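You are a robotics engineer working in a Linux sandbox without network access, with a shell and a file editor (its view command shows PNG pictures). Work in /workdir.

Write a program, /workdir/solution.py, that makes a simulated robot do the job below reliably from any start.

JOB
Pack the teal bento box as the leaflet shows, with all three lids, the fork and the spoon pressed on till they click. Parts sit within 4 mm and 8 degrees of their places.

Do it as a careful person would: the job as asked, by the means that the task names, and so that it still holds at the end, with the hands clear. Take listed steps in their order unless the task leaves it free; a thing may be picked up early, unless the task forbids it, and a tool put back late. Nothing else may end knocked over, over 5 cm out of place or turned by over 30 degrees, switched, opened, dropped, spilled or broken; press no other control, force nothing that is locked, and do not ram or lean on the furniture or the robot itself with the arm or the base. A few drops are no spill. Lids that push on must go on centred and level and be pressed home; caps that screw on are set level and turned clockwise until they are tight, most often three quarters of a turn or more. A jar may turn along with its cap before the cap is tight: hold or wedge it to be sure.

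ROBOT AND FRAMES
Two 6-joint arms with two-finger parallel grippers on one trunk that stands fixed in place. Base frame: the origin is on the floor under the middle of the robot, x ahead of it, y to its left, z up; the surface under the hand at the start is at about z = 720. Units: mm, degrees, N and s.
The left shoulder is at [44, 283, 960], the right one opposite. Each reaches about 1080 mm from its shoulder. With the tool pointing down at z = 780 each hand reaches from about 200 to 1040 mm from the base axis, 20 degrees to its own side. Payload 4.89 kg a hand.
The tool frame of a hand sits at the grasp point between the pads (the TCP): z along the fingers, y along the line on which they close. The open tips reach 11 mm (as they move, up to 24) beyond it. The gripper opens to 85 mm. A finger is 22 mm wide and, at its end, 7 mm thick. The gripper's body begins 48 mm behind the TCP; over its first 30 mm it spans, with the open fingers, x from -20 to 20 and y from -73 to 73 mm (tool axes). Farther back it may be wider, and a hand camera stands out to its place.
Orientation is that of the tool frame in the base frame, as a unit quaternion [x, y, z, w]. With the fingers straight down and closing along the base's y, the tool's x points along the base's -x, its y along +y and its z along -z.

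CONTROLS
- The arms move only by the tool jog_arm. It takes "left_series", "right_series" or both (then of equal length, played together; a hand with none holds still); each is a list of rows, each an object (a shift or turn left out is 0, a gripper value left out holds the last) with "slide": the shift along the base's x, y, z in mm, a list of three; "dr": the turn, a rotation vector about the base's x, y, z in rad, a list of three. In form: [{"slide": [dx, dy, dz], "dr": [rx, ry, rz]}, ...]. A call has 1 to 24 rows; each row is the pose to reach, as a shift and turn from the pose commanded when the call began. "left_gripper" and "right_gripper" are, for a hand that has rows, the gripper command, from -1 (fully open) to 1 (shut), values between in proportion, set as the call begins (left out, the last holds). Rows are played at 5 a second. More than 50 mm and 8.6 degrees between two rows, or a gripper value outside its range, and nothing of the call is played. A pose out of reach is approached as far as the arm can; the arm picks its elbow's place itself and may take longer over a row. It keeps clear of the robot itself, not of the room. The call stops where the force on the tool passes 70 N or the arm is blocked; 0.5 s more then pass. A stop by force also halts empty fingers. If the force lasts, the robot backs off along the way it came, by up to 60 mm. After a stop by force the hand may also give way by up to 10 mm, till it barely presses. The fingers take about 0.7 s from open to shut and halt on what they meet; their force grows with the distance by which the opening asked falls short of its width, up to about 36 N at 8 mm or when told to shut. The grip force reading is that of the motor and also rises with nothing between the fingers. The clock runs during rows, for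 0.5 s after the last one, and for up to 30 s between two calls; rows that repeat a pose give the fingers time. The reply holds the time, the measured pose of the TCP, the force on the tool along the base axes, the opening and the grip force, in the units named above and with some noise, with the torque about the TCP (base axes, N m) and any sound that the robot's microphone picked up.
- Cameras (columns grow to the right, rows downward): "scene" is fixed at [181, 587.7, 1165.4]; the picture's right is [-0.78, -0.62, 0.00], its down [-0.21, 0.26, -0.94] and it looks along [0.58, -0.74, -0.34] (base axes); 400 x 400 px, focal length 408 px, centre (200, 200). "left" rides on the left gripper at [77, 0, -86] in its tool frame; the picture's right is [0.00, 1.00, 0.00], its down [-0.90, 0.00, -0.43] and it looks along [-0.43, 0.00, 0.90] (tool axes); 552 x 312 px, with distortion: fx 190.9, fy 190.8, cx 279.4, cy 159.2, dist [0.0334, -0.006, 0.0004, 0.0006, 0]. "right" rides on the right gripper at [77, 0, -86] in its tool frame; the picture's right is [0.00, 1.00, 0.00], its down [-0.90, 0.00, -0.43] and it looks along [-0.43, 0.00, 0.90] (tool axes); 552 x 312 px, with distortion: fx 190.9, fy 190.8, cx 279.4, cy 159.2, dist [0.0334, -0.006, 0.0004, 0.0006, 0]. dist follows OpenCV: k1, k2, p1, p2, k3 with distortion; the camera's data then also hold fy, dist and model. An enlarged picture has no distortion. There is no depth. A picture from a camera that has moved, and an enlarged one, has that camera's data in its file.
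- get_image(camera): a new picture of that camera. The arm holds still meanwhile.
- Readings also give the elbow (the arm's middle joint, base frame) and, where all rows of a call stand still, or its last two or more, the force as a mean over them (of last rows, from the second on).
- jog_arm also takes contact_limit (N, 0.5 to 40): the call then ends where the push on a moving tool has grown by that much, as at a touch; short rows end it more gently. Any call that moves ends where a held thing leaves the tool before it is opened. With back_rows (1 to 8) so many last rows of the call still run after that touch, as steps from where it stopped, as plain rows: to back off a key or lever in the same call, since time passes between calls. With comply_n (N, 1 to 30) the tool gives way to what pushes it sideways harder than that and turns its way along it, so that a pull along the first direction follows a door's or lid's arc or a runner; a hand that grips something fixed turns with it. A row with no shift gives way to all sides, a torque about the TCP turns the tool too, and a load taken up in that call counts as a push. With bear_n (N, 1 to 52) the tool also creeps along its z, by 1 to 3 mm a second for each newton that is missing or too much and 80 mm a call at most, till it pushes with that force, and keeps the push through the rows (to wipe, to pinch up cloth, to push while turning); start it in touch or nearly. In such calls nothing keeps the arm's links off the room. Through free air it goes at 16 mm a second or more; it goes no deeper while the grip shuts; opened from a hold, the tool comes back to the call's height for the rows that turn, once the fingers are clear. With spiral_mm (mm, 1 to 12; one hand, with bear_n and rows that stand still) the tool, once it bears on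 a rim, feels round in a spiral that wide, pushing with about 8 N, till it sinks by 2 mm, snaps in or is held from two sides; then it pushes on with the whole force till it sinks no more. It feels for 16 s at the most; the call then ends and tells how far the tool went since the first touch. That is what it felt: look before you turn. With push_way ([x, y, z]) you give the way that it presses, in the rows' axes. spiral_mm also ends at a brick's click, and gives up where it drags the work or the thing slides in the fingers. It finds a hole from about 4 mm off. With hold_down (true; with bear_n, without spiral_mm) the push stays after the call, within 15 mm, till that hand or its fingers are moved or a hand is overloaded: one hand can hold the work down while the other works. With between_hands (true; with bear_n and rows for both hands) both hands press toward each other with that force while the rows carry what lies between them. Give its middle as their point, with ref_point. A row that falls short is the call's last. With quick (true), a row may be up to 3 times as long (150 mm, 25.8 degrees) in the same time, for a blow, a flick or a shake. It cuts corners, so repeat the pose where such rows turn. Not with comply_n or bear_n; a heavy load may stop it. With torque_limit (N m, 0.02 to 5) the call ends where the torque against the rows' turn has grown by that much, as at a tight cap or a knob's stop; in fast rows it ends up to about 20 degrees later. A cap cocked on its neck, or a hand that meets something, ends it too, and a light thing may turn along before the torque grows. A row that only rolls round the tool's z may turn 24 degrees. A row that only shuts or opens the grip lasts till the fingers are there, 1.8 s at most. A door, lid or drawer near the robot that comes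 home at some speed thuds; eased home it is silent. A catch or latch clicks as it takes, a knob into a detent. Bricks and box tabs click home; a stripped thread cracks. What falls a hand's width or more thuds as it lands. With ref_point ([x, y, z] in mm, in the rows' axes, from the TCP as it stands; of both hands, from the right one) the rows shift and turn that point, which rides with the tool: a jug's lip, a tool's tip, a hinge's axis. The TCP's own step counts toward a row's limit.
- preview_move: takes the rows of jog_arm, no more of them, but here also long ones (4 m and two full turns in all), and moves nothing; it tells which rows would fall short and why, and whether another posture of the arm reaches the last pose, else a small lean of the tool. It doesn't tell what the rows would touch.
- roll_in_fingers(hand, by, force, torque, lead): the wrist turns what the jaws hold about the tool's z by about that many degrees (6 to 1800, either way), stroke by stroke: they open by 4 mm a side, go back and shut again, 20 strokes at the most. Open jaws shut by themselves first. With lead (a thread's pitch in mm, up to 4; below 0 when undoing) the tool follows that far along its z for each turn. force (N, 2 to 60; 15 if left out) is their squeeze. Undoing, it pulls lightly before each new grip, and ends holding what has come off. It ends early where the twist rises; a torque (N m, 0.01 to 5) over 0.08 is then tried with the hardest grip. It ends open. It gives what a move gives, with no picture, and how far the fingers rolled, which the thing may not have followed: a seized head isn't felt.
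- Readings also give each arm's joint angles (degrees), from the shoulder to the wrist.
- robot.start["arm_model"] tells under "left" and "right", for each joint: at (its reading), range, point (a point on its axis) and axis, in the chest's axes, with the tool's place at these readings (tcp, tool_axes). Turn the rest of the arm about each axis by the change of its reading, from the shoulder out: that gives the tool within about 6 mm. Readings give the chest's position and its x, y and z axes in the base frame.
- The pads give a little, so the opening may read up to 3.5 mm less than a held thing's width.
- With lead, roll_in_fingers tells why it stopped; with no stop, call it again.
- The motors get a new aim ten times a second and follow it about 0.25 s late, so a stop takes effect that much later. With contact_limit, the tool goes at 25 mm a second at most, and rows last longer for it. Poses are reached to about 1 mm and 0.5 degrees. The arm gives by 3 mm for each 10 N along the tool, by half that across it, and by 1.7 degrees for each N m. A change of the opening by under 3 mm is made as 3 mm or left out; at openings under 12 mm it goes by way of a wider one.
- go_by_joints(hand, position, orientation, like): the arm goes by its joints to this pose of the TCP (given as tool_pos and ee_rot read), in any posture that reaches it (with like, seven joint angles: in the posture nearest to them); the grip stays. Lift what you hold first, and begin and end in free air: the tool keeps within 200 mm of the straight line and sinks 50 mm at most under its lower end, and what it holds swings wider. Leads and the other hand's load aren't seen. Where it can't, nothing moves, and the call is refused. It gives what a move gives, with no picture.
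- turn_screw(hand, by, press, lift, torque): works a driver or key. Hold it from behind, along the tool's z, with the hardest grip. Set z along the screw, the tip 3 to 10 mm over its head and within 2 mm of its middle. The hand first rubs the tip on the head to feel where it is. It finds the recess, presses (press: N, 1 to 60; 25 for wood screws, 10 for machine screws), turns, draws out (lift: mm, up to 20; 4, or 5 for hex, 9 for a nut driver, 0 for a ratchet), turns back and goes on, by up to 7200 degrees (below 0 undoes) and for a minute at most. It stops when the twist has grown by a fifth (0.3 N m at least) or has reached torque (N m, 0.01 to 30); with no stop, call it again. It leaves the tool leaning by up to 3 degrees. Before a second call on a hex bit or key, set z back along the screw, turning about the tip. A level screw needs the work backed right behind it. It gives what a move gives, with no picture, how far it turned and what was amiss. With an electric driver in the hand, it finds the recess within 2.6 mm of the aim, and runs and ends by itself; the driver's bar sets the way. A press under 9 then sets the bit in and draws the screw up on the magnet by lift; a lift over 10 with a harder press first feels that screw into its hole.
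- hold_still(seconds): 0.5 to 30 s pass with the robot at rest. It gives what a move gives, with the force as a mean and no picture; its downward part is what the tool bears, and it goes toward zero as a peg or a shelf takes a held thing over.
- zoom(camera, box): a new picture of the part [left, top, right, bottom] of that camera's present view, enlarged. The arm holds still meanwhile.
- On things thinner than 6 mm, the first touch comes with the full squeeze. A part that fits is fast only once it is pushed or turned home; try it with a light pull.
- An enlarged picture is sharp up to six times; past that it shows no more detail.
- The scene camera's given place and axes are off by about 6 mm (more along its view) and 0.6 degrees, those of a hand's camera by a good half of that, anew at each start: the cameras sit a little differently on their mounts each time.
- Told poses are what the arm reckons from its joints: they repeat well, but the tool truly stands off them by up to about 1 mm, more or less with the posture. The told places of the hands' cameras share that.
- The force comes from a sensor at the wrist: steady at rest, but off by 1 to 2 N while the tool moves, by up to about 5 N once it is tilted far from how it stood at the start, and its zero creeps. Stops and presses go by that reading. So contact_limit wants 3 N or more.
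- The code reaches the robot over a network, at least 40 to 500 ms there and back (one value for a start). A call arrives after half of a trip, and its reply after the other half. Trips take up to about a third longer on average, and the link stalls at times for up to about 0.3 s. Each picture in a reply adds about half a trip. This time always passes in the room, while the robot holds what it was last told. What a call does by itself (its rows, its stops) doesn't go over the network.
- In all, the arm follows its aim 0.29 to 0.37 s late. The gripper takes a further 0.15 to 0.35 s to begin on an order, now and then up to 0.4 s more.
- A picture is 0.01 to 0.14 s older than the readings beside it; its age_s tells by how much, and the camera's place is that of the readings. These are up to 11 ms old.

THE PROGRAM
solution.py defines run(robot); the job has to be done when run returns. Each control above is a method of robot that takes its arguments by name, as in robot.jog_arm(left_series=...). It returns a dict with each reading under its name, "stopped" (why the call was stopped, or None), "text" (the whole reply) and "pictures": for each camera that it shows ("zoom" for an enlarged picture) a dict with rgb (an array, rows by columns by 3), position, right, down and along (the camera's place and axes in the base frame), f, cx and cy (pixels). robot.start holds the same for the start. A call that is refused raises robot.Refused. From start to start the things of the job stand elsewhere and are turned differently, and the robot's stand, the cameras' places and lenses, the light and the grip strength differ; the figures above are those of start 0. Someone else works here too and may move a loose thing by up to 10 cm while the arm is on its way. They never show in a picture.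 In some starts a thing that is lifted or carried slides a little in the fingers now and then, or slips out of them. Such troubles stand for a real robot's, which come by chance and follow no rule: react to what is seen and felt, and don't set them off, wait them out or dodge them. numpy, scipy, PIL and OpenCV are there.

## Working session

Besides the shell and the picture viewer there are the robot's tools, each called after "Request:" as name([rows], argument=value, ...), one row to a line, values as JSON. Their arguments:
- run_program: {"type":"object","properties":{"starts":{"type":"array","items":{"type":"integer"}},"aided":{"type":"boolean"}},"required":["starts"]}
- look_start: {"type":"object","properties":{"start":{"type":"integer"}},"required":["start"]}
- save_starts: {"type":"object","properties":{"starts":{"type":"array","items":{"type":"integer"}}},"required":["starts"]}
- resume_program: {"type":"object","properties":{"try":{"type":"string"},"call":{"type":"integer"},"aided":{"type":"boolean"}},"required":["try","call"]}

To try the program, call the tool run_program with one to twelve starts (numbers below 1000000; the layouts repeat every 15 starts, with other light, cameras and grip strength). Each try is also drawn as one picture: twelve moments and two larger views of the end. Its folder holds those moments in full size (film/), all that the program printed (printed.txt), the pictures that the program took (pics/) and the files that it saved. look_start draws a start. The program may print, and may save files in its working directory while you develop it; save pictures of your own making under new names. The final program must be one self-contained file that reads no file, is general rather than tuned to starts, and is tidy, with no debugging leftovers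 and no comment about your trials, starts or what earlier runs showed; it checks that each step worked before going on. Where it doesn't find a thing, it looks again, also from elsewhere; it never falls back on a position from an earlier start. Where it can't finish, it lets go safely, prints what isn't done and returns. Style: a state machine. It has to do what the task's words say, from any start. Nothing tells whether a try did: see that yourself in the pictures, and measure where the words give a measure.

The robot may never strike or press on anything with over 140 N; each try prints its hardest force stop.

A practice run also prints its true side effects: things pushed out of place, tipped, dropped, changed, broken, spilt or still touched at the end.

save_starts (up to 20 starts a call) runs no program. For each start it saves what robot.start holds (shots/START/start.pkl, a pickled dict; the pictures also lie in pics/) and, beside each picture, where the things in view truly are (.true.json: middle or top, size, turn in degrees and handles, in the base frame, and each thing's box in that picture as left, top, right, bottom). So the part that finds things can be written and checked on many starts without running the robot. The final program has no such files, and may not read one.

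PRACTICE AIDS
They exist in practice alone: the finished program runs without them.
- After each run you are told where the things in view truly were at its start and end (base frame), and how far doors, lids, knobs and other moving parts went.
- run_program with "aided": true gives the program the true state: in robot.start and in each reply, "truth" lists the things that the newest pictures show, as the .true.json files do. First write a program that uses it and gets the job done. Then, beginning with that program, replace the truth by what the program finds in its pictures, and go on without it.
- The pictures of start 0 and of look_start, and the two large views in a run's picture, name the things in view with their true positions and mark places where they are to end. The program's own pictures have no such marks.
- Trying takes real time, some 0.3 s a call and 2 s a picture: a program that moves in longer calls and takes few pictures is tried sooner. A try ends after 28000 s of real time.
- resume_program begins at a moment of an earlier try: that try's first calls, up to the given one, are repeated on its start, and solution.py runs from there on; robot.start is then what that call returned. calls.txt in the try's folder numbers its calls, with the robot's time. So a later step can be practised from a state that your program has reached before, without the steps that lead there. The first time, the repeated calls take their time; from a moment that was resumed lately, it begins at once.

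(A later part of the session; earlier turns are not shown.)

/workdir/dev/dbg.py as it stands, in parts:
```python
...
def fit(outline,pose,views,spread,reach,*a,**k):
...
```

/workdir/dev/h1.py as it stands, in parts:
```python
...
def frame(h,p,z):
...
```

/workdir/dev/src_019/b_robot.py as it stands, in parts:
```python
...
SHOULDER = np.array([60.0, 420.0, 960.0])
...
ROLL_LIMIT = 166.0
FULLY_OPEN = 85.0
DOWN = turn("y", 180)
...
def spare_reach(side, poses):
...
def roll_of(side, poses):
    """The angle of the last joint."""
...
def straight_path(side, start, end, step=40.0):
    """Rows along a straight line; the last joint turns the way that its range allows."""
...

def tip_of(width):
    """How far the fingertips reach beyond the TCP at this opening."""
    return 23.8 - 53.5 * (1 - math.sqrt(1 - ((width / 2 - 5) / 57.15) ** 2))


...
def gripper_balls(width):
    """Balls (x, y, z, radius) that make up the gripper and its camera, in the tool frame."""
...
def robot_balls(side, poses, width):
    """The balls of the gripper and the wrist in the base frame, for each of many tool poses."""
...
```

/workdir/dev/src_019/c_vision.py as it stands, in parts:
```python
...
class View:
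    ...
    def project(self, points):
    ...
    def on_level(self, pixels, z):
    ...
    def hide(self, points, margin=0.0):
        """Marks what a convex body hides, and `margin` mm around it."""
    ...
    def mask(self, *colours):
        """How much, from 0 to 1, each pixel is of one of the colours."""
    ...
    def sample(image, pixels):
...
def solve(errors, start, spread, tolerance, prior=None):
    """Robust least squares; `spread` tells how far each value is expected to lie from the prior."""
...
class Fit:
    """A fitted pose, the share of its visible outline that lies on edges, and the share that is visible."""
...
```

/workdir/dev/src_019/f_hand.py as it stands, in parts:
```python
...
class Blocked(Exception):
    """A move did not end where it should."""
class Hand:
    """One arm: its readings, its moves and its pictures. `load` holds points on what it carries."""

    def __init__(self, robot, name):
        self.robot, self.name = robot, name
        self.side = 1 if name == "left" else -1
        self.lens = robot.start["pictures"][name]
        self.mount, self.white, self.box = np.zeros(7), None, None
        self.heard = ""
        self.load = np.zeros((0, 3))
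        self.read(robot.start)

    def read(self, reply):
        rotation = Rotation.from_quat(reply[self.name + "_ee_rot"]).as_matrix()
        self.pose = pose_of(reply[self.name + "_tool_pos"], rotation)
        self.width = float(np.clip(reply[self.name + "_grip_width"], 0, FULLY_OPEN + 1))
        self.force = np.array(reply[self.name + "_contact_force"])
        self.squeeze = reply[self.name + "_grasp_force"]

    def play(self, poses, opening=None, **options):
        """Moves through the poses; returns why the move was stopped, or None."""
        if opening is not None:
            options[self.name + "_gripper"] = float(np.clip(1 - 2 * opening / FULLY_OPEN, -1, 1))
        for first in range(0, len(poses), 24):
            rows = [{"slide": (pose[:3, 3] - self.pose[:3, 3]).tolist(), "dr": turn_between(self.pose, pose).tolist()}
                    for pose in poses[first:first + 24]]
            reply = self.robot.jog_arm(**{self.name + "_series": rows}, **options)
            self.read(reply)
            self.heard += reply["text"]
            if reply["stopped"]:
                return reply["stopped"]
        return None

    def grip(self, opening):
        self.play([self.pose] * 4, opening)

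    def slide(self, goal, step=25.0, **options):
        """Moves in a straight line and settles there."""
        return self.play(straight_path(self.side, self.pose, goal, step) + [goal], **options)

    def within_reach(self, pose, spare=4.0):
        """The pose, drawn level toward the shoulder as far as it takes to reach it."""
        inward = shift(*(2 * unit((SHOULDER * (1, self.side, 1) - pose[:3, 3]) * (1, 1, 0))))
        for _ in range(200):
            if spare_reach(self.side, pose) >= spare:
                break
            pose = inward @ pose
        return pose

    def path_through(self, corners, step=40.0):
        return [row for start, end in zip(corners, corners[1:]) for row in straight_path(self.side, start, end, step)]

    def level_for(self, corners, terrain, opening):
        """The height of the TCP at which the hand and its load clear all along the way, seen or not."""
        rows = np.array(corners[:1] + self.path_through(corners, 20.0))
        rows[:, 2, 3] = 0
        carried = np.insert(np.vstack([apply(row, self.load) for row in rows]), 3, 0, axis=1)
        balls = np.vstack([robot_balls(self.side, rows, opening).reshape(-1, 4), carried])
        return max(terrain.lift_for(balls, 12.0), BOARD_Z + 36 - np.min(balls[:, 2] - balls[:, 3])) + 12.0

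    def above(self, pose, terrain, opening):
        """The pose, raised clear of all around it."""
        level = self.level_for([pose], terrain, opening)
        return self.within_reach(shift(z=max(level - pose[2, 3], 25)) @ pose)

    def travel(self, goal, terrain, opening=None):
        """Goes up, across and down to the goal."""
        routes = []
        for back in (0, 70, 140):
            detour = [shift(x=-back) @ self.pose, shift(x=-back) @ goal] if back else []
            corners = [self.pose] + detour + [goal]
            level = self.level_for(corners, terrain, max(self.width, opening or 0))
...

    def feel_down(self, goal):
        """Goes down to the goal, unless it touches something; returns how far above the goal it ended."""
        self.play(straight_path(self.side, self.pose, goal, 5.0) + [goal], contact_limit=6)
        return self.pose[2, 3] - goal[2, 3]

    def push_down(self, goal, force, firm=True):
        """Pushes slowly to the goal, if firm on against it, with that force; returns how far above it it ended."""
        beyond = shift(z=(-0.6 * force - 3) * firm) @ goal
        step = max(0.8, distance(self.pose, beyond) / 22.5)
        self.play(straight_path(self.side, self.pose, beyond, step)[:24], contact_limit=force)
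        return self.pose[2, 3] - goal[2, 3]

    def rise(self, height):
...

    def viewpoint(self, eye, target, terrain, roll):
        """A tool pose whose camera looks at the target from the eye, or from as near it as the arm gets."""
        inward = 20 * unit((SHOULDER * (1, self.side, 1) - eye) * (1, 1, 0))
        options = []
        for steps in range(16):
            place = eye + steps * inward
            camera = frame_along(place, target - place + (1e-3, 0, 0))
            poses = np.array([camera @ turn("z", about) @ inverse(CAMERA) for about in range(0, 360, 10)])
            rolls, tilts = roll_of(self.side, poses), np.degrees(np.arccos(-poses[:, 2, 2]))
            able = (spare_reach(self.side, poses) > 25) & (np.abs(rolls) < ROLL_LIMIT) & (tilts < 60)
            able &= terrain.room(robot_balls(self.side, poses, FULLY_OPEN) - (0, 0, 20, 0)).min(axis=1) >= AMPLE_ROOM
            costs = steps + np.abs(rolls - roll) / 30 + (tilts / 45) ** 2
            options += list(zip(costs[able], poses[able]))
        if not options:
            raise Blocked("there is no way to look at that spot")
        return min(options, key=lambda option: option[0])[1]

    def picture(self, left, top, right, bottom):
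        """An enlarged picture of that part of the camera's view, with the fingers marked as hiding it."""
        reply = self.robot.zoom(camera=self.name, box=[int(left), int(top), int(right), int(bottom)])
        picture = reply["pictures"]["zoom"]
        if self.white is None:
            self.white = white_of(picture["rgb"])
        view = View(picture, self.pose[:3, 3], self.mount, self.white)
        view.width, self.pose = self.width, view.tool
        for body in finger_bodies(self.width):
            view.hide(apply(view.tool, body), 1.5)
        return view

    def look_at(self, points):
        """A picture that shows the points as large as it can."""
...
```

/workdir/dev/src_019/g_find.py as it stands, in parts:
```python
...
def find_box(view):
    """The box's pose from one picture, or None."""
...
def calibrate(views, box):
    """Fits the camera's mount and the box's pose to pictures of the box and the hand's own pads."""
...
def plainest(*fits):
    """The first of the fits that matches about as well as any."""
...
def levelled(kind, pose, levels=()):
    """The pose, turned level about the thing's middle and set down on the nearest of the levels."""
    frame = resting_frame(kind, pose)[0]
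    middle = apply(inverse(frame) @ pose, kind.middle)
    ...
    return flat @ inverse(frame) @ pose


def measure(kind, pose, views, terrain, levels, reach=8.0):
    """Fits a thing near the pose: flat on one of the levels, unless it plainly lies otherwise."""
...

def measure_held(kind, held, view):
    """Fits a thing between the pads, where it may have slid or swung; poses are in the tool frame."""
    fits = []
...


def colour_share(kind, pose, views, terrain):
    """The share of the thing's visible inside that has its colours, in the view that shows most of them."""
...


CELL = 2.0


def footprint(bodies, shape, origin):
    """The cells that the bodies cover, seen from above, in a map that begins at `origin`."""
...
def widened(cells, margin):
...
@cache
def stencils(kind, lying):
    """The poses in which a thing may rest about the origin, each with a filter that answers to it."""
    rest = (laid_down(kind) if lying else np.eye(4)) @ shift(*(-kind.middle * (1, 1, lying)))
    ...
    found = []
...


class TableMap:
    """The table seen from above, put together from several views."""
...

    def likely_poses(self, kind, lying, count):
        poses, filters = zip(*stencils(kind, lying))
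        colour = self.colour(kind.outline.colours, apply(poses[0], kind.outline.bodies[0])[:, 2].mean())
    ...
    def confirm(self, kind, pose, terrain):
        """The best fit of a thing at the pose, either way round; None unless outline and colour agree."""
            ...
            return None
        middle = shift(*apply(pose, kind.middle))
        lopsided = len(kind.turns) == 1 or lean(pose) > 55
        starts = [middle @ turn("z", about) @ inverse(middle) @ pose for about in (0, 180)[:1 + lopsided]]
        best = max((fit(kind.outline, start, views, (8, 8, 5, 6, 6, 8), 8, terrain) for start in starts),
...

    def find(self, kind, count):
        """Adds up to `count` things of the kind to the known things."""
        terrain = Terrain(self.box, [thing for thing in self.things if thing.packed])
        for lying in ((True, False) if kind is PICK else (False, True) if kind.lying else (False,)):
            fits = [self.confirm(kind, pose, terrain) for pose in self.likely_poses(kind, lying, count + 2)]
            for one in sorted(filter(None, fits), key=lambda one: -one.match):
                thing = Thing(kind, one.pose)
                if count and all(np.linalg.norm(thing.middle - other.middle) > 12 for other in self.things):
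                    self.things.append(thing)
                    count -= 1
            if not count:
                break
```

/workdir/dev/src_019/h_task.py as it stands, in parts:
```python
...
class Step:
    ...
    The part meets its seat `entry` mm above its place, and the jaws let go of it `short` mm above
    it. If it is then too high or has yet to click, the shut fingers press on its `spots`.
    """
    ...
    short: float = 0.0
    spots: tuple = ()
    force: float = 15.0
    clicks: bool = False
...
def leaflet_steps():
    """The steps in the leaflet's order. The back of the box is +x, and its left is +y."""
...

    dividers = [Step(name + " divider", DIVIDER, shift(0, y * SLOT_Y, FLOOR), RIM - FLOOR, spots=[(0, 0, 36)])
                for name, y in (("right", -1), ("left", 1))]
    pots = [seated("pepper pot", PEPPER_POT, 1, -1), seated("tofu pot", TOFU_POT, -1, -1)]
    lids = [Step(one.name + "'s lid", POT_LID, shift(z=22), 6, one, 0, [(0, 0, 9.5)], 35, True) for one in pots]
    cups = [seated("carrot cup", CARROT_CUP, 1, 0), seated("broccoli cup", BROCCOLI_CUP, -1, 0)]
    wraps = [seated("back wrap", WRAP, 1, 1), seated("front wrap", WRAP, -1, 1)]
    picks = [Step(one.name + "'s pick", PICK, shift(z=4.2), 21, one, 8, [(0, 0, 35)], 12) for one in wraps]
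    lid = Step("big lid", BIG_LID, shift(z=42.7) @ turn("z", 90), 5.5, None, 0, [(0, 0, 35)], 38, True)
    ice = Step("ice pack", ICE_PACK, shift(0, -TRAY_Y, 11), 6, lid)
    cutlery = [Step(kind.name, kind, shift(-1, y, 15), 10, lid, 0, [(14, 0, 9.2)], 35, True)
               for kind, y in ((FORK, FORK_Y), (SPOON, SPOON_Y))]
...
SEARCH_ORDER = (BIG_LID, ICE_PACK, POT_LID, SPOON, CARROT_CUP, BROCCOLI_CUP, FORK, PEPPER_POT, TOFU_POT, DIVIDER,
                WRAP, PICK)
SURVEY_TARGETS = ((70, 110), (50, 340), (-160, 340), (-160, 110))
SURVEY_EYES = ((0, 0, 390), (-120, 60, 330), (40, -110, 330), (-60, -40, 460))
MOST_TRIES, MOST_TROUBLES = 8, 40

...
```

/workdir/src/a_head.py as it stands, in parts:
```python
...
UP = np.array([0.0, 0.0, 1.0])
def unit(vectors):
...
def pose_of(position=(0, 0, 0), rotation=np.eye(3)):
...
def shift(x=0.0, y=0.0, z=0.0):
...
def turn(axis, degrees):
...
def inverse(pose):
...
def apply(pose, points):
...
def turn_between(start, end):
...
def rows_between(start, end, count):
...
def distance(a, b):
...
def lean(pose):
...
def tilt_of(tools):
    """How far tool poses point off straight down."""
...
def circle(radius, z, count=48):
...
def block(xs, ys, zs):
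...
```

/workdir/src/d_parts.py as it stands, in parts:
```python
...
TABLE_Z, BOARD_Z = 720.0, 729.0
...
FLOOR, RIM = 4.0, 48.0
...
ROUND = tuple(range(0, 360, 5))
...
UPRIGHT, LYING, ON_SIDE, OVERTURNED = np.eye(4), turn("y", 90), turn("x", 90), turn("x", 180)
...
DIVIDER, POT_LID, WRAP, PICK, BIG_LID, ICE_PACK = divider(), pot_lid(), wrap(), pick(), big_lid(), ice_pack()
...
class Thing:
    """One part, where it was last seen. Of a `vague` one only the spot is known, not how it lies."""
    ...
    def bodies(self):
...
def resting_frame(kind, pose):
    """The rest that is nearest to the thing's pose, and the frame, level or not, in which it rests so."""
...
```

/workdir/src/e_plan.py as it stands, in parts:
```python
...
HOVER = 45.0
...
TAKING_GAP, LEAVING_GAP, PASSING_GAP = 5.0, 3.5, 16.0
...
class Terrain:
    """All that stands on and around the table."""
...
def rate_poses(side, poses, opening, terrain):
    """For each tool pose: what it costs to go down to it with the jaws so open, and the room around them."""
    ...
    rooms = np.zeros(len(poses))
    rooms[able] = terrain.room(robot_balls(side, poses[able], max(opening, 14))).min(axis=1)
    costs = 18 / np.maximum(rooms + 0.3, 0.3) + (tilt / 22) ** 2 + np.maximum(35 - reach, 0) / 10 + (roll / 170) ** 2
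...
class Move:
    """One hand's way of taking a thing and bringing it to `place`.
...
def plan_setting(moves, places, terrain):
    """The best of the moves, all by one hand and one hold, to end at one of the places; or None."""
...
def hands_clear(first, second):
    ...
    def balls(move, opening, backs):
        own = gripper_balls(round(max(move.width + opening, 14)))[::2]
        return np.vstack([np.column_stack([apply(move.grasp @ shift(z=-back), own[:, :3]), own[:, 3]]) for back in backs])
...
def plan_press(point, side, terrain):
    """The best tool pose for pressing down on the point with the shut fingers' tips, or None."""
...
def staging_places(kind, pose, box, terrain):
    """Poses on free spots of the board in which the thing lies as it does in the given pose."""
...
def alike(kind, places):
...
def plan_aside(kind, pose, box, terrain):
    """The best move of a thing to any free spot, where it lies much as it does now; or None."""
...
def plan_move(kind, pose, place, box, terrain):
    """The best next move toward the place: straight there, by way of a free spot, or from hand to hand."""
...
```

```bash
cd /workdir; cat > dev/ed.py <<'E'
def sub(f,a,b):
    f='/workdir/'+f; s=open(f).read(); assert s.count(a)==1,(f,a,s.count(a)); open(f,'w').write(s.replace(a,b))
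def cut(f,a,b,new):
    f='/workdir/'+f; s=open(f).read(); i=s.index(a); j=s.index(b,i) if b else len(s); open(f,'w').write(s[:i]+new+s[j:])
E
python - <<'E'
import sys; sys.path.insert(0,'dev')
from ed import *
H='src/f_hand.py'
cut(H,'    """One arm: its','    def slide(','''    """One arm: its readings, its moves and its pictures.

    `held` is the part between its fingers, with its pose in the tool frame. `box` is the box's pose
    as this arm's joints tell it.
    """

    def __init__(self, robot, name):
        self.robot, self.name = robot, name
        self.side = 1 if name == "left" else -1
        self.lens = robot.start["pictures"][name]
        self.mount, self.white, self.box, self.held = np.zeros(7), None, None, None
        self.heard = ""
        self.read(robot.start)

    def read(self, reply):
        rotation = Rotation.from_quat(reply[self.name + "_ee_rot"]).as_matrix()
        self.pose = pose_of(reply[self.name + "_tool_pos"], rotation)
        self.width = float(np.clip(reply[self.name + "_grip_width"], 0, FULLY_OPEN + 1))
        self.force = np.array(reply[self.name + "_contact_force"])
        self.squeeze = reply[self.name + "_grasp_force"]

    @property
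    def load(self):
        """Points around what the hand carries, in the tool frame."""
        return apply(self.held.pose, self.held.kind.shell) if self.held else np.zeros((0, 3))

    def play(self, poses, opening=None, **options):
        """Moves through the poses; returns why the move was stopped, or None."""
        if opening is not None:
            options[self.name + "_gripper"] = float(np.clip(1 - 2 * opening / FULLY_OPEN, -1, 1))
        poses = [row for start, end in zip([self.pose] + poses, poses) for row in rows_between(start, end, math.ceil(
            max(distance(start, end) / 48, np.linalg.norm(turn_between(start, end)) / 0.146, 1)))]
        for first in range(0, len(poses), 24):
            rows = [{"slide": (pose[:3, 3] - self.pose[:3, 3]).tolist(), "dr": turn_between(self.pose, pose).tolist()}
                    for pose in poses[first:first + 24]]
            reply = self.robot.jog_arm(**{self.name + "_series": rows}, **options)
            self.read(reply)
            self.heard += reply["text"]
            if reply["stopped"]:
                return reply["stopped"]
        return None

    def grip(self, opening):
        if self.play([self.pose] * 4, opening):
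            self.play([self.pose] * 4, opening)

    def grips(self, kind, width):
        """Whether the jaws bear on a thing of that kind and width."""
        return self.squeeze > 0.6 and max(width - (11 if kind.soft else 5), 1.2) < self.width < width + 3

    def take(self, thing, move):
        """Shuts the jaws on the thing, gently if it is soft; tells whether they have it."""
        self.grip(move.width - (6.5 if thing.kind.soft else 10))
        if self.grips(thing.kind, move.width):
            self.held, self.heard = Thing(thing.kind, inverse(self.pose) @ thing.pose), ""
            self.held.pose[1, 3] = inverse(move.grasp)[1, 3]
        return self.held is not None

    def let_go(self, opening):
        self.held = None
        self.grip(opening)

''')
cut(H,'    def feel_down(','    def push_down(','''    def feel_to(self, goal):
        """Goes to the goal, unless it touches something; returns how far short of the goal it ended."""
        self.play(straight_path(self.side, self.pose, goal, 5.0) + [goal], contact_limit=6)
        return distance(self.pose, goal)

''')
sub(H,'''            rolls, tilts = roll_of(self.side, poses), np.degrees(np.arccos(-poses[:, 2, 2]))''','''            rolls, tilts = roll_of(self.side, poses), tilt_of(poses)''')
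sub(H,'''        picture = reply["pictures"]["zoom"]
''','''        picture = reply["pictures"]["zoom"]
        self.heard += reply["text"]
''')
sub(H,'''    def viewpoint(self, eye, target, terrain, roll):
        """A tool pose whose camera looks at the target from the eye, or from as near it as the arm gets."""
''','''    def peer(self, eye, target, terrain, roll=None, opening=FULLY_OPEN):
        """Brings the camera to look at the target from the eye, or from as near it as the arm gets."""
        roll = roll_of(self.side, self.pose) if roll is None else roll
''')
sub(H,'''        return min(options, key=lambda option: option[0])[1]
''','''        self.travel(min(options, key=lambda option: option[0])[1], terrain, opening)
''')
sub('src/b_robot.py','''def tip_of(width):''','''def jaw_opening(width):
    """The nearest opening that the jaws set exactly."""
    return min(max(width, 14.0), FULLY_OPEN)


def tip_of(width):''')
sub('src/e_plan.py','robot_balls(side, poses[able], max(opening, 14))','robot_balls(side, poses[able], jaw_opening(opening))')
sub('src/e_plan.py','gripper_balls(round(max(move.width + opening, 14)))','gripper_balls(round(jaw_opening(move.width + opening)))')

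G='src/g_find.py'
sub(G,'frame = resting_frame(kind, pose)[0]','frame = resting_frame(kind, pose)[1]')
cut(G,'def measure_held(','def colour_share(','''def measure_held(kind, held, width, view):
    """Fits a thing between the pads, where it may have slid or swung; poses are in the tool frame."""
    squash = min((view.width + 1.2) / width, 1) if kind.soft else 1
    shape = pose_of(rotation=held[:3, :3].T @ np.diag([1, squash, 1]) @ held[:3, :3])
    shape = shift(*kind.middle) @ shape @ shift(*-kind.middle)
    fits = []
    for spread, reach in (((0.5, 0.1, 0.2, 0, 0, 0), 2), ((3, 0.1, 3, 0, 0, 0), 6), ((4, 0.3, 4, 1, 10, 1), 4),
                          ((6, 0.3, 6, 1, 15, 1), 9), ((10, 0.3, 10, 1, 25, 1), 18)):
        fits.append(fit(kind.outline, view.tool @ held @ shape, [view], spread, reach, axes=view.tool[:3, :3]))
    best = plainest(*fits)
    return Fit(inverse(view.tool) @ best.pose @ np.linalg.inv(shape), best.match, best.shown)


''')
sub(G,'''CELL = 2.0
''','''def hide_lookalikes(view, kind, things):
    """Marks the things that have the kind's colours as hiding what is behind them."""
    for thing in things:
        if view.sample(view.mask(*kind.outline.colours), view.project(apply(thing.pose, thing.kind.skin))).mean() > 0.4:
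            for body in thing.bodies():
                view.hide(body, 1.5)


class Likeness:
    """Rates many poses of a thing at once by how its colours fill the views around a spot."""

    WAYS = circle(1, 0, 12)[:, :2]

    def __init__(self, kind, spot, views, terrain):
        self.kind, self.corner = kind, spot[:2] - (kind.radius + 90)
        ticks = np.arange(0, 2 * kind.radius + 180, 1.5)
        cells = block(ticks + self.corner[0], ticks + self.corner[1], (0,))
        self.heights = terrain.height(cells).reshape(len(ticks), -1).astype(np.float32)
        self.sights = [sight for sight in (self.sight(view, spot) for view in views) if sight]

    def ground(self, points):
        cells = np.clip(np.round((points[..., :2] - self.corner) / 1.5).astype(int), 0, len(self.heights) - 1)
        return self.heights[cells[..., 0], cells[..., 1]]

    def sight(self, view, spot):
        """What a view tells: the thing's blob, the distance from it, and down to what height each pixel sees."""
        scale = view.focal / view.depth(spot)
        blob = ((view.mask(*self.kind.outline.colours) > 0.5) & (view.clear > 0)).astype(np.uint8)
        blob = cv2.morphologyEx(blob, cv2.MORPH_OPEN, np.ones((3, 3)))
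        _, labels, stats, middles = cv2.connectedComponentsWithStats(cv2.morphologyEx(blob, cv2.MORPH_CLOSE, np.ones((5, 5))))
        areas = stats[:, cv2.CC_STAT_AREA] / scale ** 2
        areas *= np.linalg.norm(middles - view.project(spot), axis=1) / scale < self.kind.radius + 30
        areas[0] = 0
        if areas.max() < 25:
            return None
        blob = (areas > 0.2 * areas.max())[labels]
        outside = cv2.distanceTransform((~blob & (view.clear > 0)).astype(np.uint8), cv2.DIST_L2, 3) / scale
        pixels = np.argwhere(np.ones_like(blob[::3, ::3]))[:, ::-1] * 3
        floor = np.full(len(pixels), TABLE_Z - 20, np.float32)
        for z in np.arange(self.heights.min(), min(self.heights.max(), BOARD_Z + 90), 1.5):
            floor[self.ground(view.on_level(pixels, z)) >= z - 0.1] = z
        floor = cv2.resize(floor.reshape(blob[::3, ::3].shape), None, fx=3, fy=3, interpolation=cv2.INTER_NEAREST)
        inside = np.argwhere(blob)[:, ::-1]
        return view, scale, outside, floor, (inside @ self.WAYS.T).max(axis=0), inside.mean(axis=0)

    def middle(self):
        """The point nearest to the rays through the middles of the blobs."""
        matrix, target = 1e-4 * np.eye(3), np.zeros(3)
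        for view, *_, pixel in self.sights:
            point = view.on_level(pixel, BOARD_Z + 20)[0]
            off_ray = np.eye(3) - 0.98 * np.outer(*[unit(point - view.eye)] * 2)
            matrix, target = matrix + off_ray, target + (off_ray + 1e-4 * np.eye(3) / len(self.sights)) @ point
        return np.linalg.solve(matrix, target)

    def misfit(self, poses):
        """Roughly in mm: how far the thing sticks out of the blobs, falls short of them, sinks in or floats."""
        points = self.kind.skin @ np.swapaxes(poses[:, :3, :3], 1, 2) + poses[:, None, :3, 3]
        heights = points[..., 2] - self.ground(points)
        total = np.zeros(len(poses))
        for view, scale, outside, floor, reach, _ in self.sights:
            pixels = view.project(points)
            seen = points[..., 2] > view.sample(floor, pixels) - 4
            total += 3 * np.mean(np.where(seen, np.minimum(view.sample(outside, pixels), 12), 0.2), axis=1)
            total += np.mean(np.clip((reach - (pixels @ self.WAYS.T).max(axis=1)) / scale, 0, 12), axis=1)
        sunk, floating = np.clip(-heights - 4, 0, 6).mean(axis=1), np.clip(heights.min(axis=1) - 2, 0, 15)
        return total / len(self.sights) + 2 * sunk + 0.15 * floating

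    def best_poses(self, count):
        """Lets a crowd of poses creep toward a better fit; returns the best that differ from each other."""
        def strewn(poses, mm, degrees):
            turns = Rotation.from_rotvec(random.normal(0, math.radians(degrees), (len(poses), 3))).as_matrix()
            moved = poses.copy()
            moved[:, :3, :3] = turns @ poses[:, :3, :3]
            moved[:, :3, 3] += (poses - moved)[:, :3, :3] @ self.kind.middle + random.normal(0, mm, (len(poses), 3))
            return moved

        random = np.random.default_rng(0)
        crowd = strewn(np.repeat(shift(*(self.middle() - self.kind.middle))[None], 4000, axis=0), 3, 360)
        crowd = crowd[np.argsort(self.misfit(crowd))[:60]]
        for size in np.geomspace(7, 0.4, 16):
            brood = np.stack([crowd] + [strewn(crowd, size, min(2.2 * size, 70 * size / self.kind.radius)) for _ in range(24)])
            misfits = self.misfit(brood.reshape(-1, 4, 4)).reshape(brood.shape[:2])
            crowd = brood[misfits.argmin(axis=0), np.arange(len(crowd))]
        best = []
        for pose in crowd[np.argsort(misfits.min(axis=0))]:
            gaps = [cdist(apply(pose, self.kind.skin), apply(other, self.kind.skin)).min(axis=1).mean() for other in best]
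            if len(best) < count and min(gaps, default=np.inf) > 0.14 * self.kind.radius:
                best.append(pose)
        return best


def search_pose(kind, spot, views, terrain, levels):
    """The fit of a thing that lies anyhow near the spot, or None."""
    likeness = Likeness(kind, spot, views, terrain)
    if not likeness.sights:
        return None
    starts = [kind.turned(pose, about) for pose in likeness.best_poses(4) for about in (UPRIGHT, OVERTURNED)
              if not kind.reversible or (pose @ about)[2, 2] >= 0]
    fits = [measure(kind, start, views, terrain, levels, 4.0) for start in starts]
    misfits = likeness.misfit(np.array([one.pose for one in fits]))
    scores = [one.match - misfit / 8 + 0.02 * one.pose[2, 2] for one, misfit in zip(fits, misfits)]
    return fits[np.argmax(scores)] if max(scores) > 0.15 else None


CELL = 2.0
''')
cut(G,'@cache\ndef stencils','class TableMap','''@cache
def stencils(kind):
    """The poses in which a thing is laid out about the origin, each with a filter that answers to it."""
    half = math.ceil(kind.radius / CELL) + 5
    found = []
    for about in range(0, 360, 15) if kind is PICK else range(0, min(360 // len(kind.turns), 180), 6):
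        pose = turn("z", about) @ kind.settled(LYING if kind is PICK else UPRIGHT)
        inside = footprint([apply(pose, body) for body in kind.outline.bodies], (2 * half + 1,) * 2, -half * CELL)
        ring = widened(inside, 4) - inside
        found.append((pose, (inside / inside.sum() - 0.6 * ring / ring.sum()).astype(np.float32)))
    return found


''')
sub(G,'''    def likely_poses(self, kind, lying, count):
        poses, filters = zip(*stencils(kind, lying))''','''    def likely_poses(self, kind, count):
        poses, filters = zip(*stencils(kind))''')
sub(G,'''        middle = shift(*apply(pose, kind.middle))
        lopsided = len(kind.turns) == 1 or lean(pose) > 55
''','''        middle = shift(*apply(pose, kind.middle))
        lopsided = len(kind.turns) == 1 or kind is PICK
''')
cut(G,'    def find(self, kind, count):',None,'''    def find(self, kind, count):
        """Adds up to `count` things of the kind, lying as they are laid out, to the known things."""
        terrain = Terrain(self.box, [thing for thing in self.things if thing.packed])
        fits = [self.confirm(kind, pose, terrain) for pose in self.likely_poses(kind, count + 2)]
        for one in sorted(filter(None, fits), key=lambda one: -one.match):
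            thing = Thing(kind, one.pose)
            if count and all(np.linalg.norm(thing.middle - other.middle) > 12 for other in self.things):
                self.things.append(thing)
                count -= 1

    def guess(self, kind, blanks):
        """Adds a vague thing where most of the kind's colour is left, away from the spots that proved blank."""
        guesses = []
        for height in (3, 15, 30):
            colour = cv2.GaussianBlur(self.colour(kind.outline.colours, height), (0, 0), min(kind.radius / 3, 12) / CELL)
            for blank in blanks:
                colour *= np.linalg.norm(self.ground - blank, axis=2) > 35
            cell = np.unravel_index(np.argmax(colour), colour.shape)
            guesses.append((colour[cell], self.ground[cell] + height * UP))
        share, spot = max(guesses, key=lambda guess: guess[0])
        if share > 0.04:
            self.things.append(Thing(kind, shift(*(spot - kind.middle)), vague=True))
''')

T='src/h_task.py'
sub(T,'''    it. If it is then too high or has yet to click, the shut fingers press on its `spots`.''','''    it. If it is then too high or has yet to click, the shut fingers press on its `spot` with `force`.''')
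sub(T,'    spots: tuple = ()\n','    spot: tuple = None\n')
sub(T,'spots=[(0, 0, 36)]','spot=(0, 0, 36)')
sub(T,'[(0, 0, 9.5)], 35','(0, 0, 9.5), 35')
sub(T,'8, [(0, 0, 35)], 12','8, (0, 0, 35), 5')
sub(T,'0, [(0, 0, 35)], 38','0, (0, 0, 35), 38')
sub(T,'[(14, 0, 9.2)]','(14, 0, 9.2)')
cut(T,'MOST_TRIES, MOST',None,'''# Where a part that does not enter its seat is tried next.
RETRY_SHIFTS = ((0, 0), (0, 0), (1.1, 0.3), (-1.1, -0.3), (-0.3, 1.3), (0.3, -1.3))
MOST_TRIES, MOST_TROUBLES = 16, 60


class Packer:
    """The state machine. Each state is a method that returns the next state, or None at the end.

    choose, sight, grasp, carry, set_down, release, check, judge and press put one part in its place.
    survey, examine, make_room, hand_over, put_aside and recover deal with parts that have gone astray.
    """

    def __init__(self, robot):
        self.robot = robot
        self.hands = {side: Hand(robot, name) for side, name in ((1, "left"), (-1, "right"))}
        self.hand = self.hands[-1]
        self.steps, self.things, self.blanks = leaflet_steps(), [], []
        self.step = self.thing = self.move = self.examined = None
        self.surveys = self.troubles = self.setbacks = self.presses = 0
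        self.inspected = False

    def run(self):
        state = self.seek_box
        while state is not None and self.troubles < MOST_TROUBLES + 5:
            try:
                state = state()
            except (Blocked, self.robot.Refused) as trouble:
                print("Trouble:", trouble)
                self.troubles += 1
                state = self.recover
        undone = [step.name for step in self.steps if step.thing is None]
        print("Not done: " + ", ".join(undone) if undone else "The box is packed.")

    # What the states share

    def terrain(self, *without):
        return Terrain(self.hand.box, [thing for thing in self.things if thing not in without])

    def home_of(self, step):
        return (step.base.thing.pose if step.base else self.hand.box) @ step.offset

    def levels(self, *more):
        """The heights that things are known to rest on: the table, the board and the cutlery rests."""
        return [self.hand.box[2, 3] + level for level in (TABLE_Z - BOARD_Z, 0, 8)] + list(more)

    def over_box(self, thing):
        return bool(np.all(np.abs(apply(inverse(self.hand.box), thing.middle)[:2]) < (85, 120)))

    def errors_of(self, thing, step):
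        """How far the thing is beside and above the step's place, and how far it is turned from it."""
        home = self.home_of(step)
        off = apply(inverse(home), thing.middle) - thing.kind.middle
        turned = min(np.linalg.norm(turn_between(pose, thing.pose)) for pose in alike(thing.kind, [home]))
        return math.hypot(*off[:2]), off[2], lean(thing.pose) if thing.kind.turns is ROUND else math.degrees(turned)

    def unpack(self, thing):
        """Counts the thing, and what sits on it, as loose again."""
        thing.packed = False
        for step in self.steps:
            if step.thing and (step.thing is thing or step.base and step.base.thing is None):
                step.thing.packed, step.thing = False, None

    def park(self, hand):
        home = shift(430, 450 * hand.side, 1030) @ DOWN
        if distance(hand.pose, home) > 20:
            hand.travel(home, self.terrain())

    def reckon_for(self, hand):
        """Makes that hand the working one, and tells all poses as its joints would."""
        change, self.hand = hand.box @ inverse(self.hand.box), hand
        for thing in self.things:
            thing.pose = change @ thing.pose
        for move in filter(None, (self.move, self.move and self.move.onward)):
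            move.place = change @ move.place

    def use(self, side):
        """Goes on with that side's hand, the other being out of its way."""
        self.park(self.hands[-side])
        self.reckon_for(self.hands[side])

    def look_over(self, tool, points, terrain, opening=None, sides=(1, 0)):
        """Pictures of the points from over the tool pose (0) and from a little to its side (1)."""
        inward = np.sign(tool[:3, 1] @ (SHOULDER * (1, self.hand.side, 1) - tool[:3, 3]))
        away = (50 * inward * tool[:3, 1] - 25 * tool[:3, 0]) * (1, 1, 0) + 20 * UP
        views = []
        for share in sides:
            aside = shift(*(share * away)) @ tool
            self.hand.travel(self.hand.above(aside, terrain, opening or self.hand.width), terrain, opening)
            views.append(self.hand.look_at(np.vstack([points, apply(self.hand.pose, self.hand.load)])))
        return views

    def look_around(self, spot, radius):
        """Pictures from four sides of all within the radius of the spot."""
        self.use(1 if spot[1] > -40 else -1)
        terrain, views = self.terrain(), []
        for x, y in ((-1, -1), (-1, 1), (1, 1), (1, -1)):
            self.hand.peer(spot + (165 + radius / 2) * np.array([0.3 * x, 0.3 * y, 1]), spot, terrain)
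            views.append(self.hand.look_at(spot + np.vstack([circle(radius, -15), circle(radius, 15)])))
        return views

    def begin(self, thing, move):
        """Takes a planned move in hand."""
        self.thing, self.move, self.setbacks, self.presses = thing, move, 0, 0
        self.use(move.side)
        return self.grasp if thing is self.examined else self.sight

    # Getting to know the table

    def seek_box(self):
        for hand in self.hands.values():
            hand.slide(shift(430, 450 * hand.side, 1030) @ DOWN, 40, opening=FULLY_OPEN)
        for x, y in product((640, 520, 740), (-80, 150, -300)):
            self.hand.slide(self.hand.within_reach(shift(x, y, 1080) @ DOWN, 20), 40)
            box = find_box(self.hand.picture(60, 60, 500, 309))
            if box is not None:
                for hand in self.hands.values():
                    hand.box = box
                return self.calibrate_cameras
        print("The teal box is not in sight.")
        return None

    def calibrate_cameras(self):
        for side in (-1, 1):
            self.use(side)
            hand, terrain, views = self.hand, self.terrain(), []
            for (x, y, z), roll, opening in (((-90, 0, 290), 0, 85), ((0, 90, 300), -80, 70), ((-60, 30, 420), 0, 55),
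                                             ((-40, -60, 290), 80, 40), ((30, 20, 330), 155, 25)):
                hand.peer(hand.box[:3, 3] + (x, y * side, z), hand.box[:3, 3] + 40 * UP, terrain, roll * side, opening)
                views.append(hand.picture(130, 80, 430, 250))
            mount, found = calibrate(views, hand.box)
            if found.match < 0.6:
                raise Blocked("the box's outline does not fit the pictures")
            hand.mount, hand.box = mount, found.pose
        return self.survey

    def survey(self):
        """Looks over the whole table for the loose parts, each time from other places."""
        views = []
        for side in (self.hand.side, -self.hand.side):
            self.use(side)
            hand, terrain = self.hand, self.terrain()
            for x, y in SURVEY_TARGETS:
                target = apply(hand.box, (x, y * side, 0))
                hand.peer(target + np.multiply(SURVEY_EYES[self.surveys % len(SURVEY_EYES)], (1, side, 1)), target, terrain)
                views.append(hand.picture(135, 78, 425, 242))
        table = TableMap(views, self.hand.box, [thing for thing in self.things if thing.packed])
        wanted = [step.kind for step in self.steps]
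        for kind in SEARCH_ORDER:
            table.find(kind, wanted.count(kind) - sum(thing.kind is kind for thing in table.things))
        for kind in SEARCH_ORDER:
            if sum(thing.kind is kind for thing in table.things) < wanted.count(kind):
                table.guess(kind, [spot for sought, spot in self.blanks if sought is kind])
        for thing in table.things if self.surveys else ():
            same = [old for old in self.things if old.kind is thing.kind and np.linalg.norm(old.middle - thing.middle) < 7]
            thing.pose, thing.vague = (same[0].pose, same[0].vague) if same else (thing.pose, True)
        self.things, self.surveys = table.things, self.surveys + 1
        return self.choose

    def examine(self):
        """Finds out how a part lies that has been moved or has fallen."""
        thing = self.thing
        views = self.look_around(thing.middle, thing.kind.radius + 35)
        others = [other for other in self.things if other is not thing and not other.vague]
        for view in views:
            hide_lookalikes(view, thing.kind, others)
        found = search_pose(thing.kind, thing.middle, views, Terrain(self.hand.box, others), self.levels())
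        if found is None:
            self.blanks.append((thing.kind, thing.middle))
            self.things.remove(thing)
            return self.survey
        thing.pose, thing.vague, self.examined, self.presses = found.pose, False, thing, 0
        return self.judge

    def inspect(self):
        """Makes sure that what has been packed is still in its place."""
        lidded = any(step.kind is BIG_LID and step.thing for step in self.steps)
        views = self.look_around(self.hand.box[:3, 3] + (50 if lidded else 30) * UP, 125)
        for step in self.steps:
            thing = step.thing
            if thing and lidded == (BIG_LID in (step.kind, step.base and step.base.kind)):
                if not still_there(thing.kind, thing.pose, views, self.terrain(thing)):
                    self.unpack(thing)
                    thing.vague = True
        self.inspected = True
        return self.choose

    # Packing one part

    def choose(self):
        """Takes the next step in hand, and picks the part, the hand and the grasp for it."""
        step = self.step = next((step for step in self.steps if step.thing is None), None)
        if not self.inspected and (step is None or step.kind is BIG_LID):
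            return self.inspect
        if step is None or step.tries >= MOST_TRIES or self.troubles >= MOST_TROUBLES:
            return self.finish
        step.tries += 1
        loose = [thing for thing in self.things if not thing.packed]
        wanted = [thing for thing in loose if self.over_box(thing)] or [thing for thing in loose if thing.kind is step.kind]
        if not wanted:
            return self.survey
        self.thing = max(wanted, key=lambda thing: thing.vague)
        if self.thing.vague:
            return self.examine
        place, box = self.home_of(step) @ shift(z=step.short), self.hand.box
        plans = [(thing, plan_move(thing.kind, thing.pose, place, box, self.terrain(thing)))
                 for thing in wanted if thing.kind is step.kind]
        if not any(move for _, move in plans):
            plans = [(thing, plan_aside(thing.kind, thing.pose, box, self.terrain(thing))) for thing in wanted]
        plans = [plan for plan in plans if plan[1]]
        return self.begin(*min(plans, key=lambda plan: plan[1].cost)) if plans else self.make_room

    def sight(self):
        """Measures the part from close by."""
        thing, move = self.thing, self.move
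        views = self.look_over(thing.pose @ move.grasp, apply(thing.pose, 1.2 * thing.kind.shell), self.terrain(),
                               jaw_opening(move.width + 36))
        terrain = self.terrain(thing)
        found = measure(thing.kind, thing.pose, views, terrain, self.levels())
        if found.match < 0.5 or colour_share(thing.kind, found.pose, views[1:], terrain) < 0.5:
            self.things.remove(thing)
            return self.survey
        before, thing.pose = thing.pose @ move.grasp, found.pose
        cost, room = rate_poses(move.side, np.array([before, thing.pose @ move.grasp]), move.width + TAKING_GAP, terrain)
        move.room, self.examined = room[1], thing
        return self.grasp if cost[1] < cost[0] + 6 else self.choose

    def grasp(self):
        hand, thing, move = self.hand, self.thing, self.move
        tool, opening = thing.pose @ move.grasp, jaw_opening(move.width + TAKING_GAP + move.room)
        self.examined, thing.clicked = None, False
        hand.travel(hand.above(tool, self.terrain(), opening), self.terrain(), opening)
        if hand.feel_to(tool) > 3:
            raise Blocked("the fingers met something on their way down")
        if not hand.take(thing, move):
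            hand.let_go(opening)
            raise Blocked("the fingers did not close on the " + thing.kind.name)
        return self.carry

    def carry(self):
        """Brings the part over its place, and measures both it and what it goes onto."""
        hand, thing, move, held = self.hand, self.thing, self.move, self.hand.held
        terrain = self.terrain(thing)
        view, = self.look_over(move.place @ inverse(held.pose), apply(move.place, 1.3 * thing.kind.shell), terrain, sides=(0,))
        found = measure_held(thing.kind, held.pose, move.width, view)
        if found.match > 0.5:
            held.pose = found.pose
        if move.onward:
            return self.hand_over
        if self.step.base and not move.staged:
            for solid in thing.kind.solids:
                view.hide(apply(view.tool @ held.pose, solid), 2.0)
            base = self.step.base.thing
            found = fit(base.kind.outline, base.pose, [view], (1, 1, 0, 0, 0, 0.3), 2.4, self.terrain(thing, base))
            if found.match > 0.6 and found.shown > 0.2:
                move.place, base.pose = found.pose @ inverse(base.pose) @ move.place, found.pose
        as_held = [replace(move, cost=0, grasp=inverse(held.pose))]
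        self.move = (plan_setting(as_held, [move.place], terrain)
                     or plan_setting(as_held, alike(thing.kind, [move.place]), terrain) or move)
        return self.set_down

    def set_down(self):
        """Lowers the part into its seat."""
        hand, step, kind, staged = self.hand, self.step, self.thing.kind, self.move.staged
        terrain = self.terrain(self.thing)
        tool = shift(*RETRY_SHIFTS[self.setbacks % len(RETRY_SHIFTS)]) @ self.move.place @ inverse(hand.held.pose)
        hand.travel(hand.above(tool, terrain, hand.width), terrain)
        if kind is DIVIDER and not staged:
            tool = self.thread_in(tool)
        elif hand.feel_to(shift(z=3 if staged else 3 + step.entry - step.short) @ tool) > (8 if staged else 3):
            raise Blocked("the " + kind.name + " met something on its way down")
        gently = staged or kind.soft or kind is PICK
        if hand.push_down(tool, 5 if gently else 8, not gently) > 3.5 and not staged:
            raise Blocked("the " + kind.name + " did not enter its seat")
        return self.release

    def thread_in(self, tool):
        """A divider is nearly as long as the box is wide: it passes the rim askew and is then turned square."""
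        hand, held, free, length = self.hand, self.hand.held.pose, self.hand.force, self.move.place[:3, 0]
        square = shift(z=RIM - FLOOR - 4) @ tool
        askew = max((square @ held @ turn("z", about) @ inverse(held) for about in (18, -18)),
                    key=lambda pose: min(spare_reach(hand.side, pose), ROLL_LIMIT - abs(roll_of(hand.side, pose))))
        hand.slide(shift(z=9) @ askew)
        if hand.feel_to(askew) > 3:
            raise Blocked("the divider met something on its way down")
        hand.play(rows_between(askew, square, 9) + [square])
        push = (hand.force - free) @ length
        return shift(*(0.7 * np.sign(push) * (abs(push) > 1.5) * length)) @ shift(*(hand.pose - square)[:2, 3]) @ tool

    def release(self):
        hand, thing = self.hand, self.thing
        thing.pose = hand.pose @ hand.held.pose
        room = rate_poses(hand.side, hand.pose[None], self.move.width + LEAVING_GAP, self.terrain(thing))[1][0]
        hand.let_go(jaw_opening(self.move.width + LEAVING_GAP + max(room, 0)))
        hand.rise(HOVER)
        return self.check

    def check(self):
        """Measures the part where it was let go."""
        hand, thing = self.hand, self.thing
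        views = self.look_over(shift(z=-HOVER) @ hand.pose, apply(thing.pose, 1.2 * thing.kind.shell), self.terrain(),
                               jaw_opening(self.move.width + 36), (0, 1))
        levels = self.levels() if self.move.staged else [self.home_of(self.step)[2, 3]]
        found = measure(thing.kind, thing.pose, views, self.terrain(thing), levels)
        if found.match < 0.5:
            thing.vague = True
            return self.examine
        thing.pose, self.examined = found.pose, thing
        thing.clicked |= "snap" in hand.heard or "click" in hand.heard
        return self.judge

    def judge(self):
        """Decides from the part's measured pose whether it is home, is to be pressed or is to be taken up again."""
        thing, step = self.thing, self.step
        if thing.kind is not step.kind:
            return self.choose
        aside, high, turned = self.errors_of(thing, step)
        if aside > 3 or turned > 10 or high > step.entry + 2:
            return self.choose
        settled = thing.clicked or not step.clicks or (self.presses == 2 and step.tries > 2)
        if settled and math.hypot(aside, high) < 3.2 and high < (2.5 if step.spot else 1.7) and turned < 5:
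            step.thing, thing.packed, self.inspected = thing, True, False
        elif step.spot and self.presses < 2:
            return self.press
        return self.choose

    def press(self):
        """Presses the part home with the shut fingers."""
        thing, step = self.thing, self.step
        depth = max(self.errors_of(thing, step)[1], 0)
        for side in (self.hand.side, -self.hand.side):
            self.use(side)
            tool = plan_press(apply(thing.pose, step.spot) - depth * UP, side, self.terrain(thing))
            if tool is not None:
                hand, self.presses, self.examined = self.hand, self.presses + 1, None
                self.move, hand.heard = Move(0, side, inverse(thing.pose) @ tool, 20, 0, thing.pose), ""
                hand.travel(hand.above(shift(z=depth) @ tool, self.terrain(), 0), self.terrain(), 0)
                hand.feel_to(shift(z=depth + 3) @ tool)
                thing.pose = shift(z=np.clip(hand.push_down(tool, step.force), 0, depth) - depth) @ thing.pose
                hand.rise(HOVER)
                return self.check
        return self.choose

    # Putting things right

    def hand_over(self):
        """The other hand takes the part over, coming in along its own fingers."""
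        giver, taker, thing, move = self.hand, self.hands[-self.hand.side], self.thing, self.move
        terrain, opening = self.terrain(thing), jaw_opening(move.onward.width + PASSING_GAP)
        giver.travel(move.place @ inverse(giver.held.pose), terrain)
        thing.pose = giver.pose @ giver.held.pose
        self.reckon_for(taker)
        try:
            tool = thing.pose @ move.onward.grasp
            taker.travel(tool @ shift(z=-100), terrain, opening)
            taker.slide(tool @ shift(z=-30))
            taken = taker.feel_to(tool) < 3 and taker.take(thing, move.onward)
        finally:
            if taker.held:
                self.move, idle, opening = move.onward, giver, jaw_opening(move.width + PASSING_GAP)
            else:
                self.reckon_for(giver)
                idle = taker
            idle.let_go(opening)
            idle.slide(idle.pose @ shift(z=-100))
            self.park(idle)
        if not taken:
            raise Blocked("the other hand did not get hold of the " + thing.kind.name)
        return self.carry

    def make_room(self):
        """Moves the nearest neighbour of a part that the fingers cannot get at."""
        points = apply(self.thing.pose, self.thing.kind.skin)
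        bases = [step.base.thing for step in self.steps if step.base and step.thing]
        gaps = {other: cdist(points, apply(other.pose, other.kind.skin)).min() for other in self.things
                if other is not self.thing and other not in bases and other.kind not in (DIVIDER, BIG_LID)}
        for other in sorted((other for other in gaps if gaps[other] < 45), key=gaps.get):
            move = plan_aside(other.kind, other.pose, self.hand.box, self.terrain(other))
            if move:
                self.unpack(other)
                return self.begin(other, move)
        self.things.remove(self.thing)
        return self.survey

    def put_aside(self):
        """Brings the held part to a free spot, so that it can be taken anew."""
        hand, kind, terrain = self.hand, self.thing.kind, self.terrain(self.thing)
        as_held = [replace(self.move, cost=0, grasp=inverse(hand.held.pose), staged=True, onward=None)]
        for pose in [rest.pose for rest in kind.rests] + [hand.pose @ hand.held.pose]:
            spots = staging_places(kind, pose, hand.box, terrain)
            move = spots and plan_setting(as_held, alike(kind, spots), terrain)
            if move:
                self.move = move
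                return self.carry
        hand.feel_to(shift(z=-120) @ hand.pose)
        return self.release

    def recover(self):
        """Draws the hand back. What it still holds is tried again; else the table is surveyed anew."""
        hand = self.hand
        if not all(hand.mount.any() for hand in self.hands.values()):
            return self.seek_box if self.troubles < 8 else None
        hand.play([hand.pose] * 2)
        if hand.held and hand.grips(hand.held.kind, self.move.width):
            self.setbacks += 1
            if self.setbacks > 2 * len(RETRY_SHIFTS):
                hand.feel_to(shift(z=-120) @ hand.pose)
                return self.release
            hand.rise(HOVER / 2)
            return self.carry if self.setbacks < len(RETRY_SHIFTS) and self.troubles < MOST_TROUBLES else self.put_aside
        if hand.held:
            hand.let_go(jaw_opening(self.move.width + TAKING_GAP + 4))
        if self.thing in self.things and not self.thing.packed:
            self.things.remove(self.thing)
        hand.rise(HOVER)
        return self.survey if self.troubles < MOST_TROUBLES else self.finish

    def finish(self):
        for hand in self.hands.values():
            self.park(hand)
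        return None


def run(robot):
    Packer(robot).run()
''')
sub(G,'''def hide_lookalikes(''','''def still_there(kind, pose, views, terrain):
    """False if the views plainly show that the thing is no longer at the pose."""
    found = fit(kind.outline, pose, views, (2, 2, 0, 0, 0, 2), 3, terrain)
    return found.shown < 0.25 or (found.match > 0.4 and distance(found.pose, pose) < 3)


def hide_lookalikes(''')
E
grep -n "viewpoint\|feel_down\|look_twice\|laid_down\|\.hold\b\|\.lying" src/*.py dev/dbg.py
```

```text
(no output)
```

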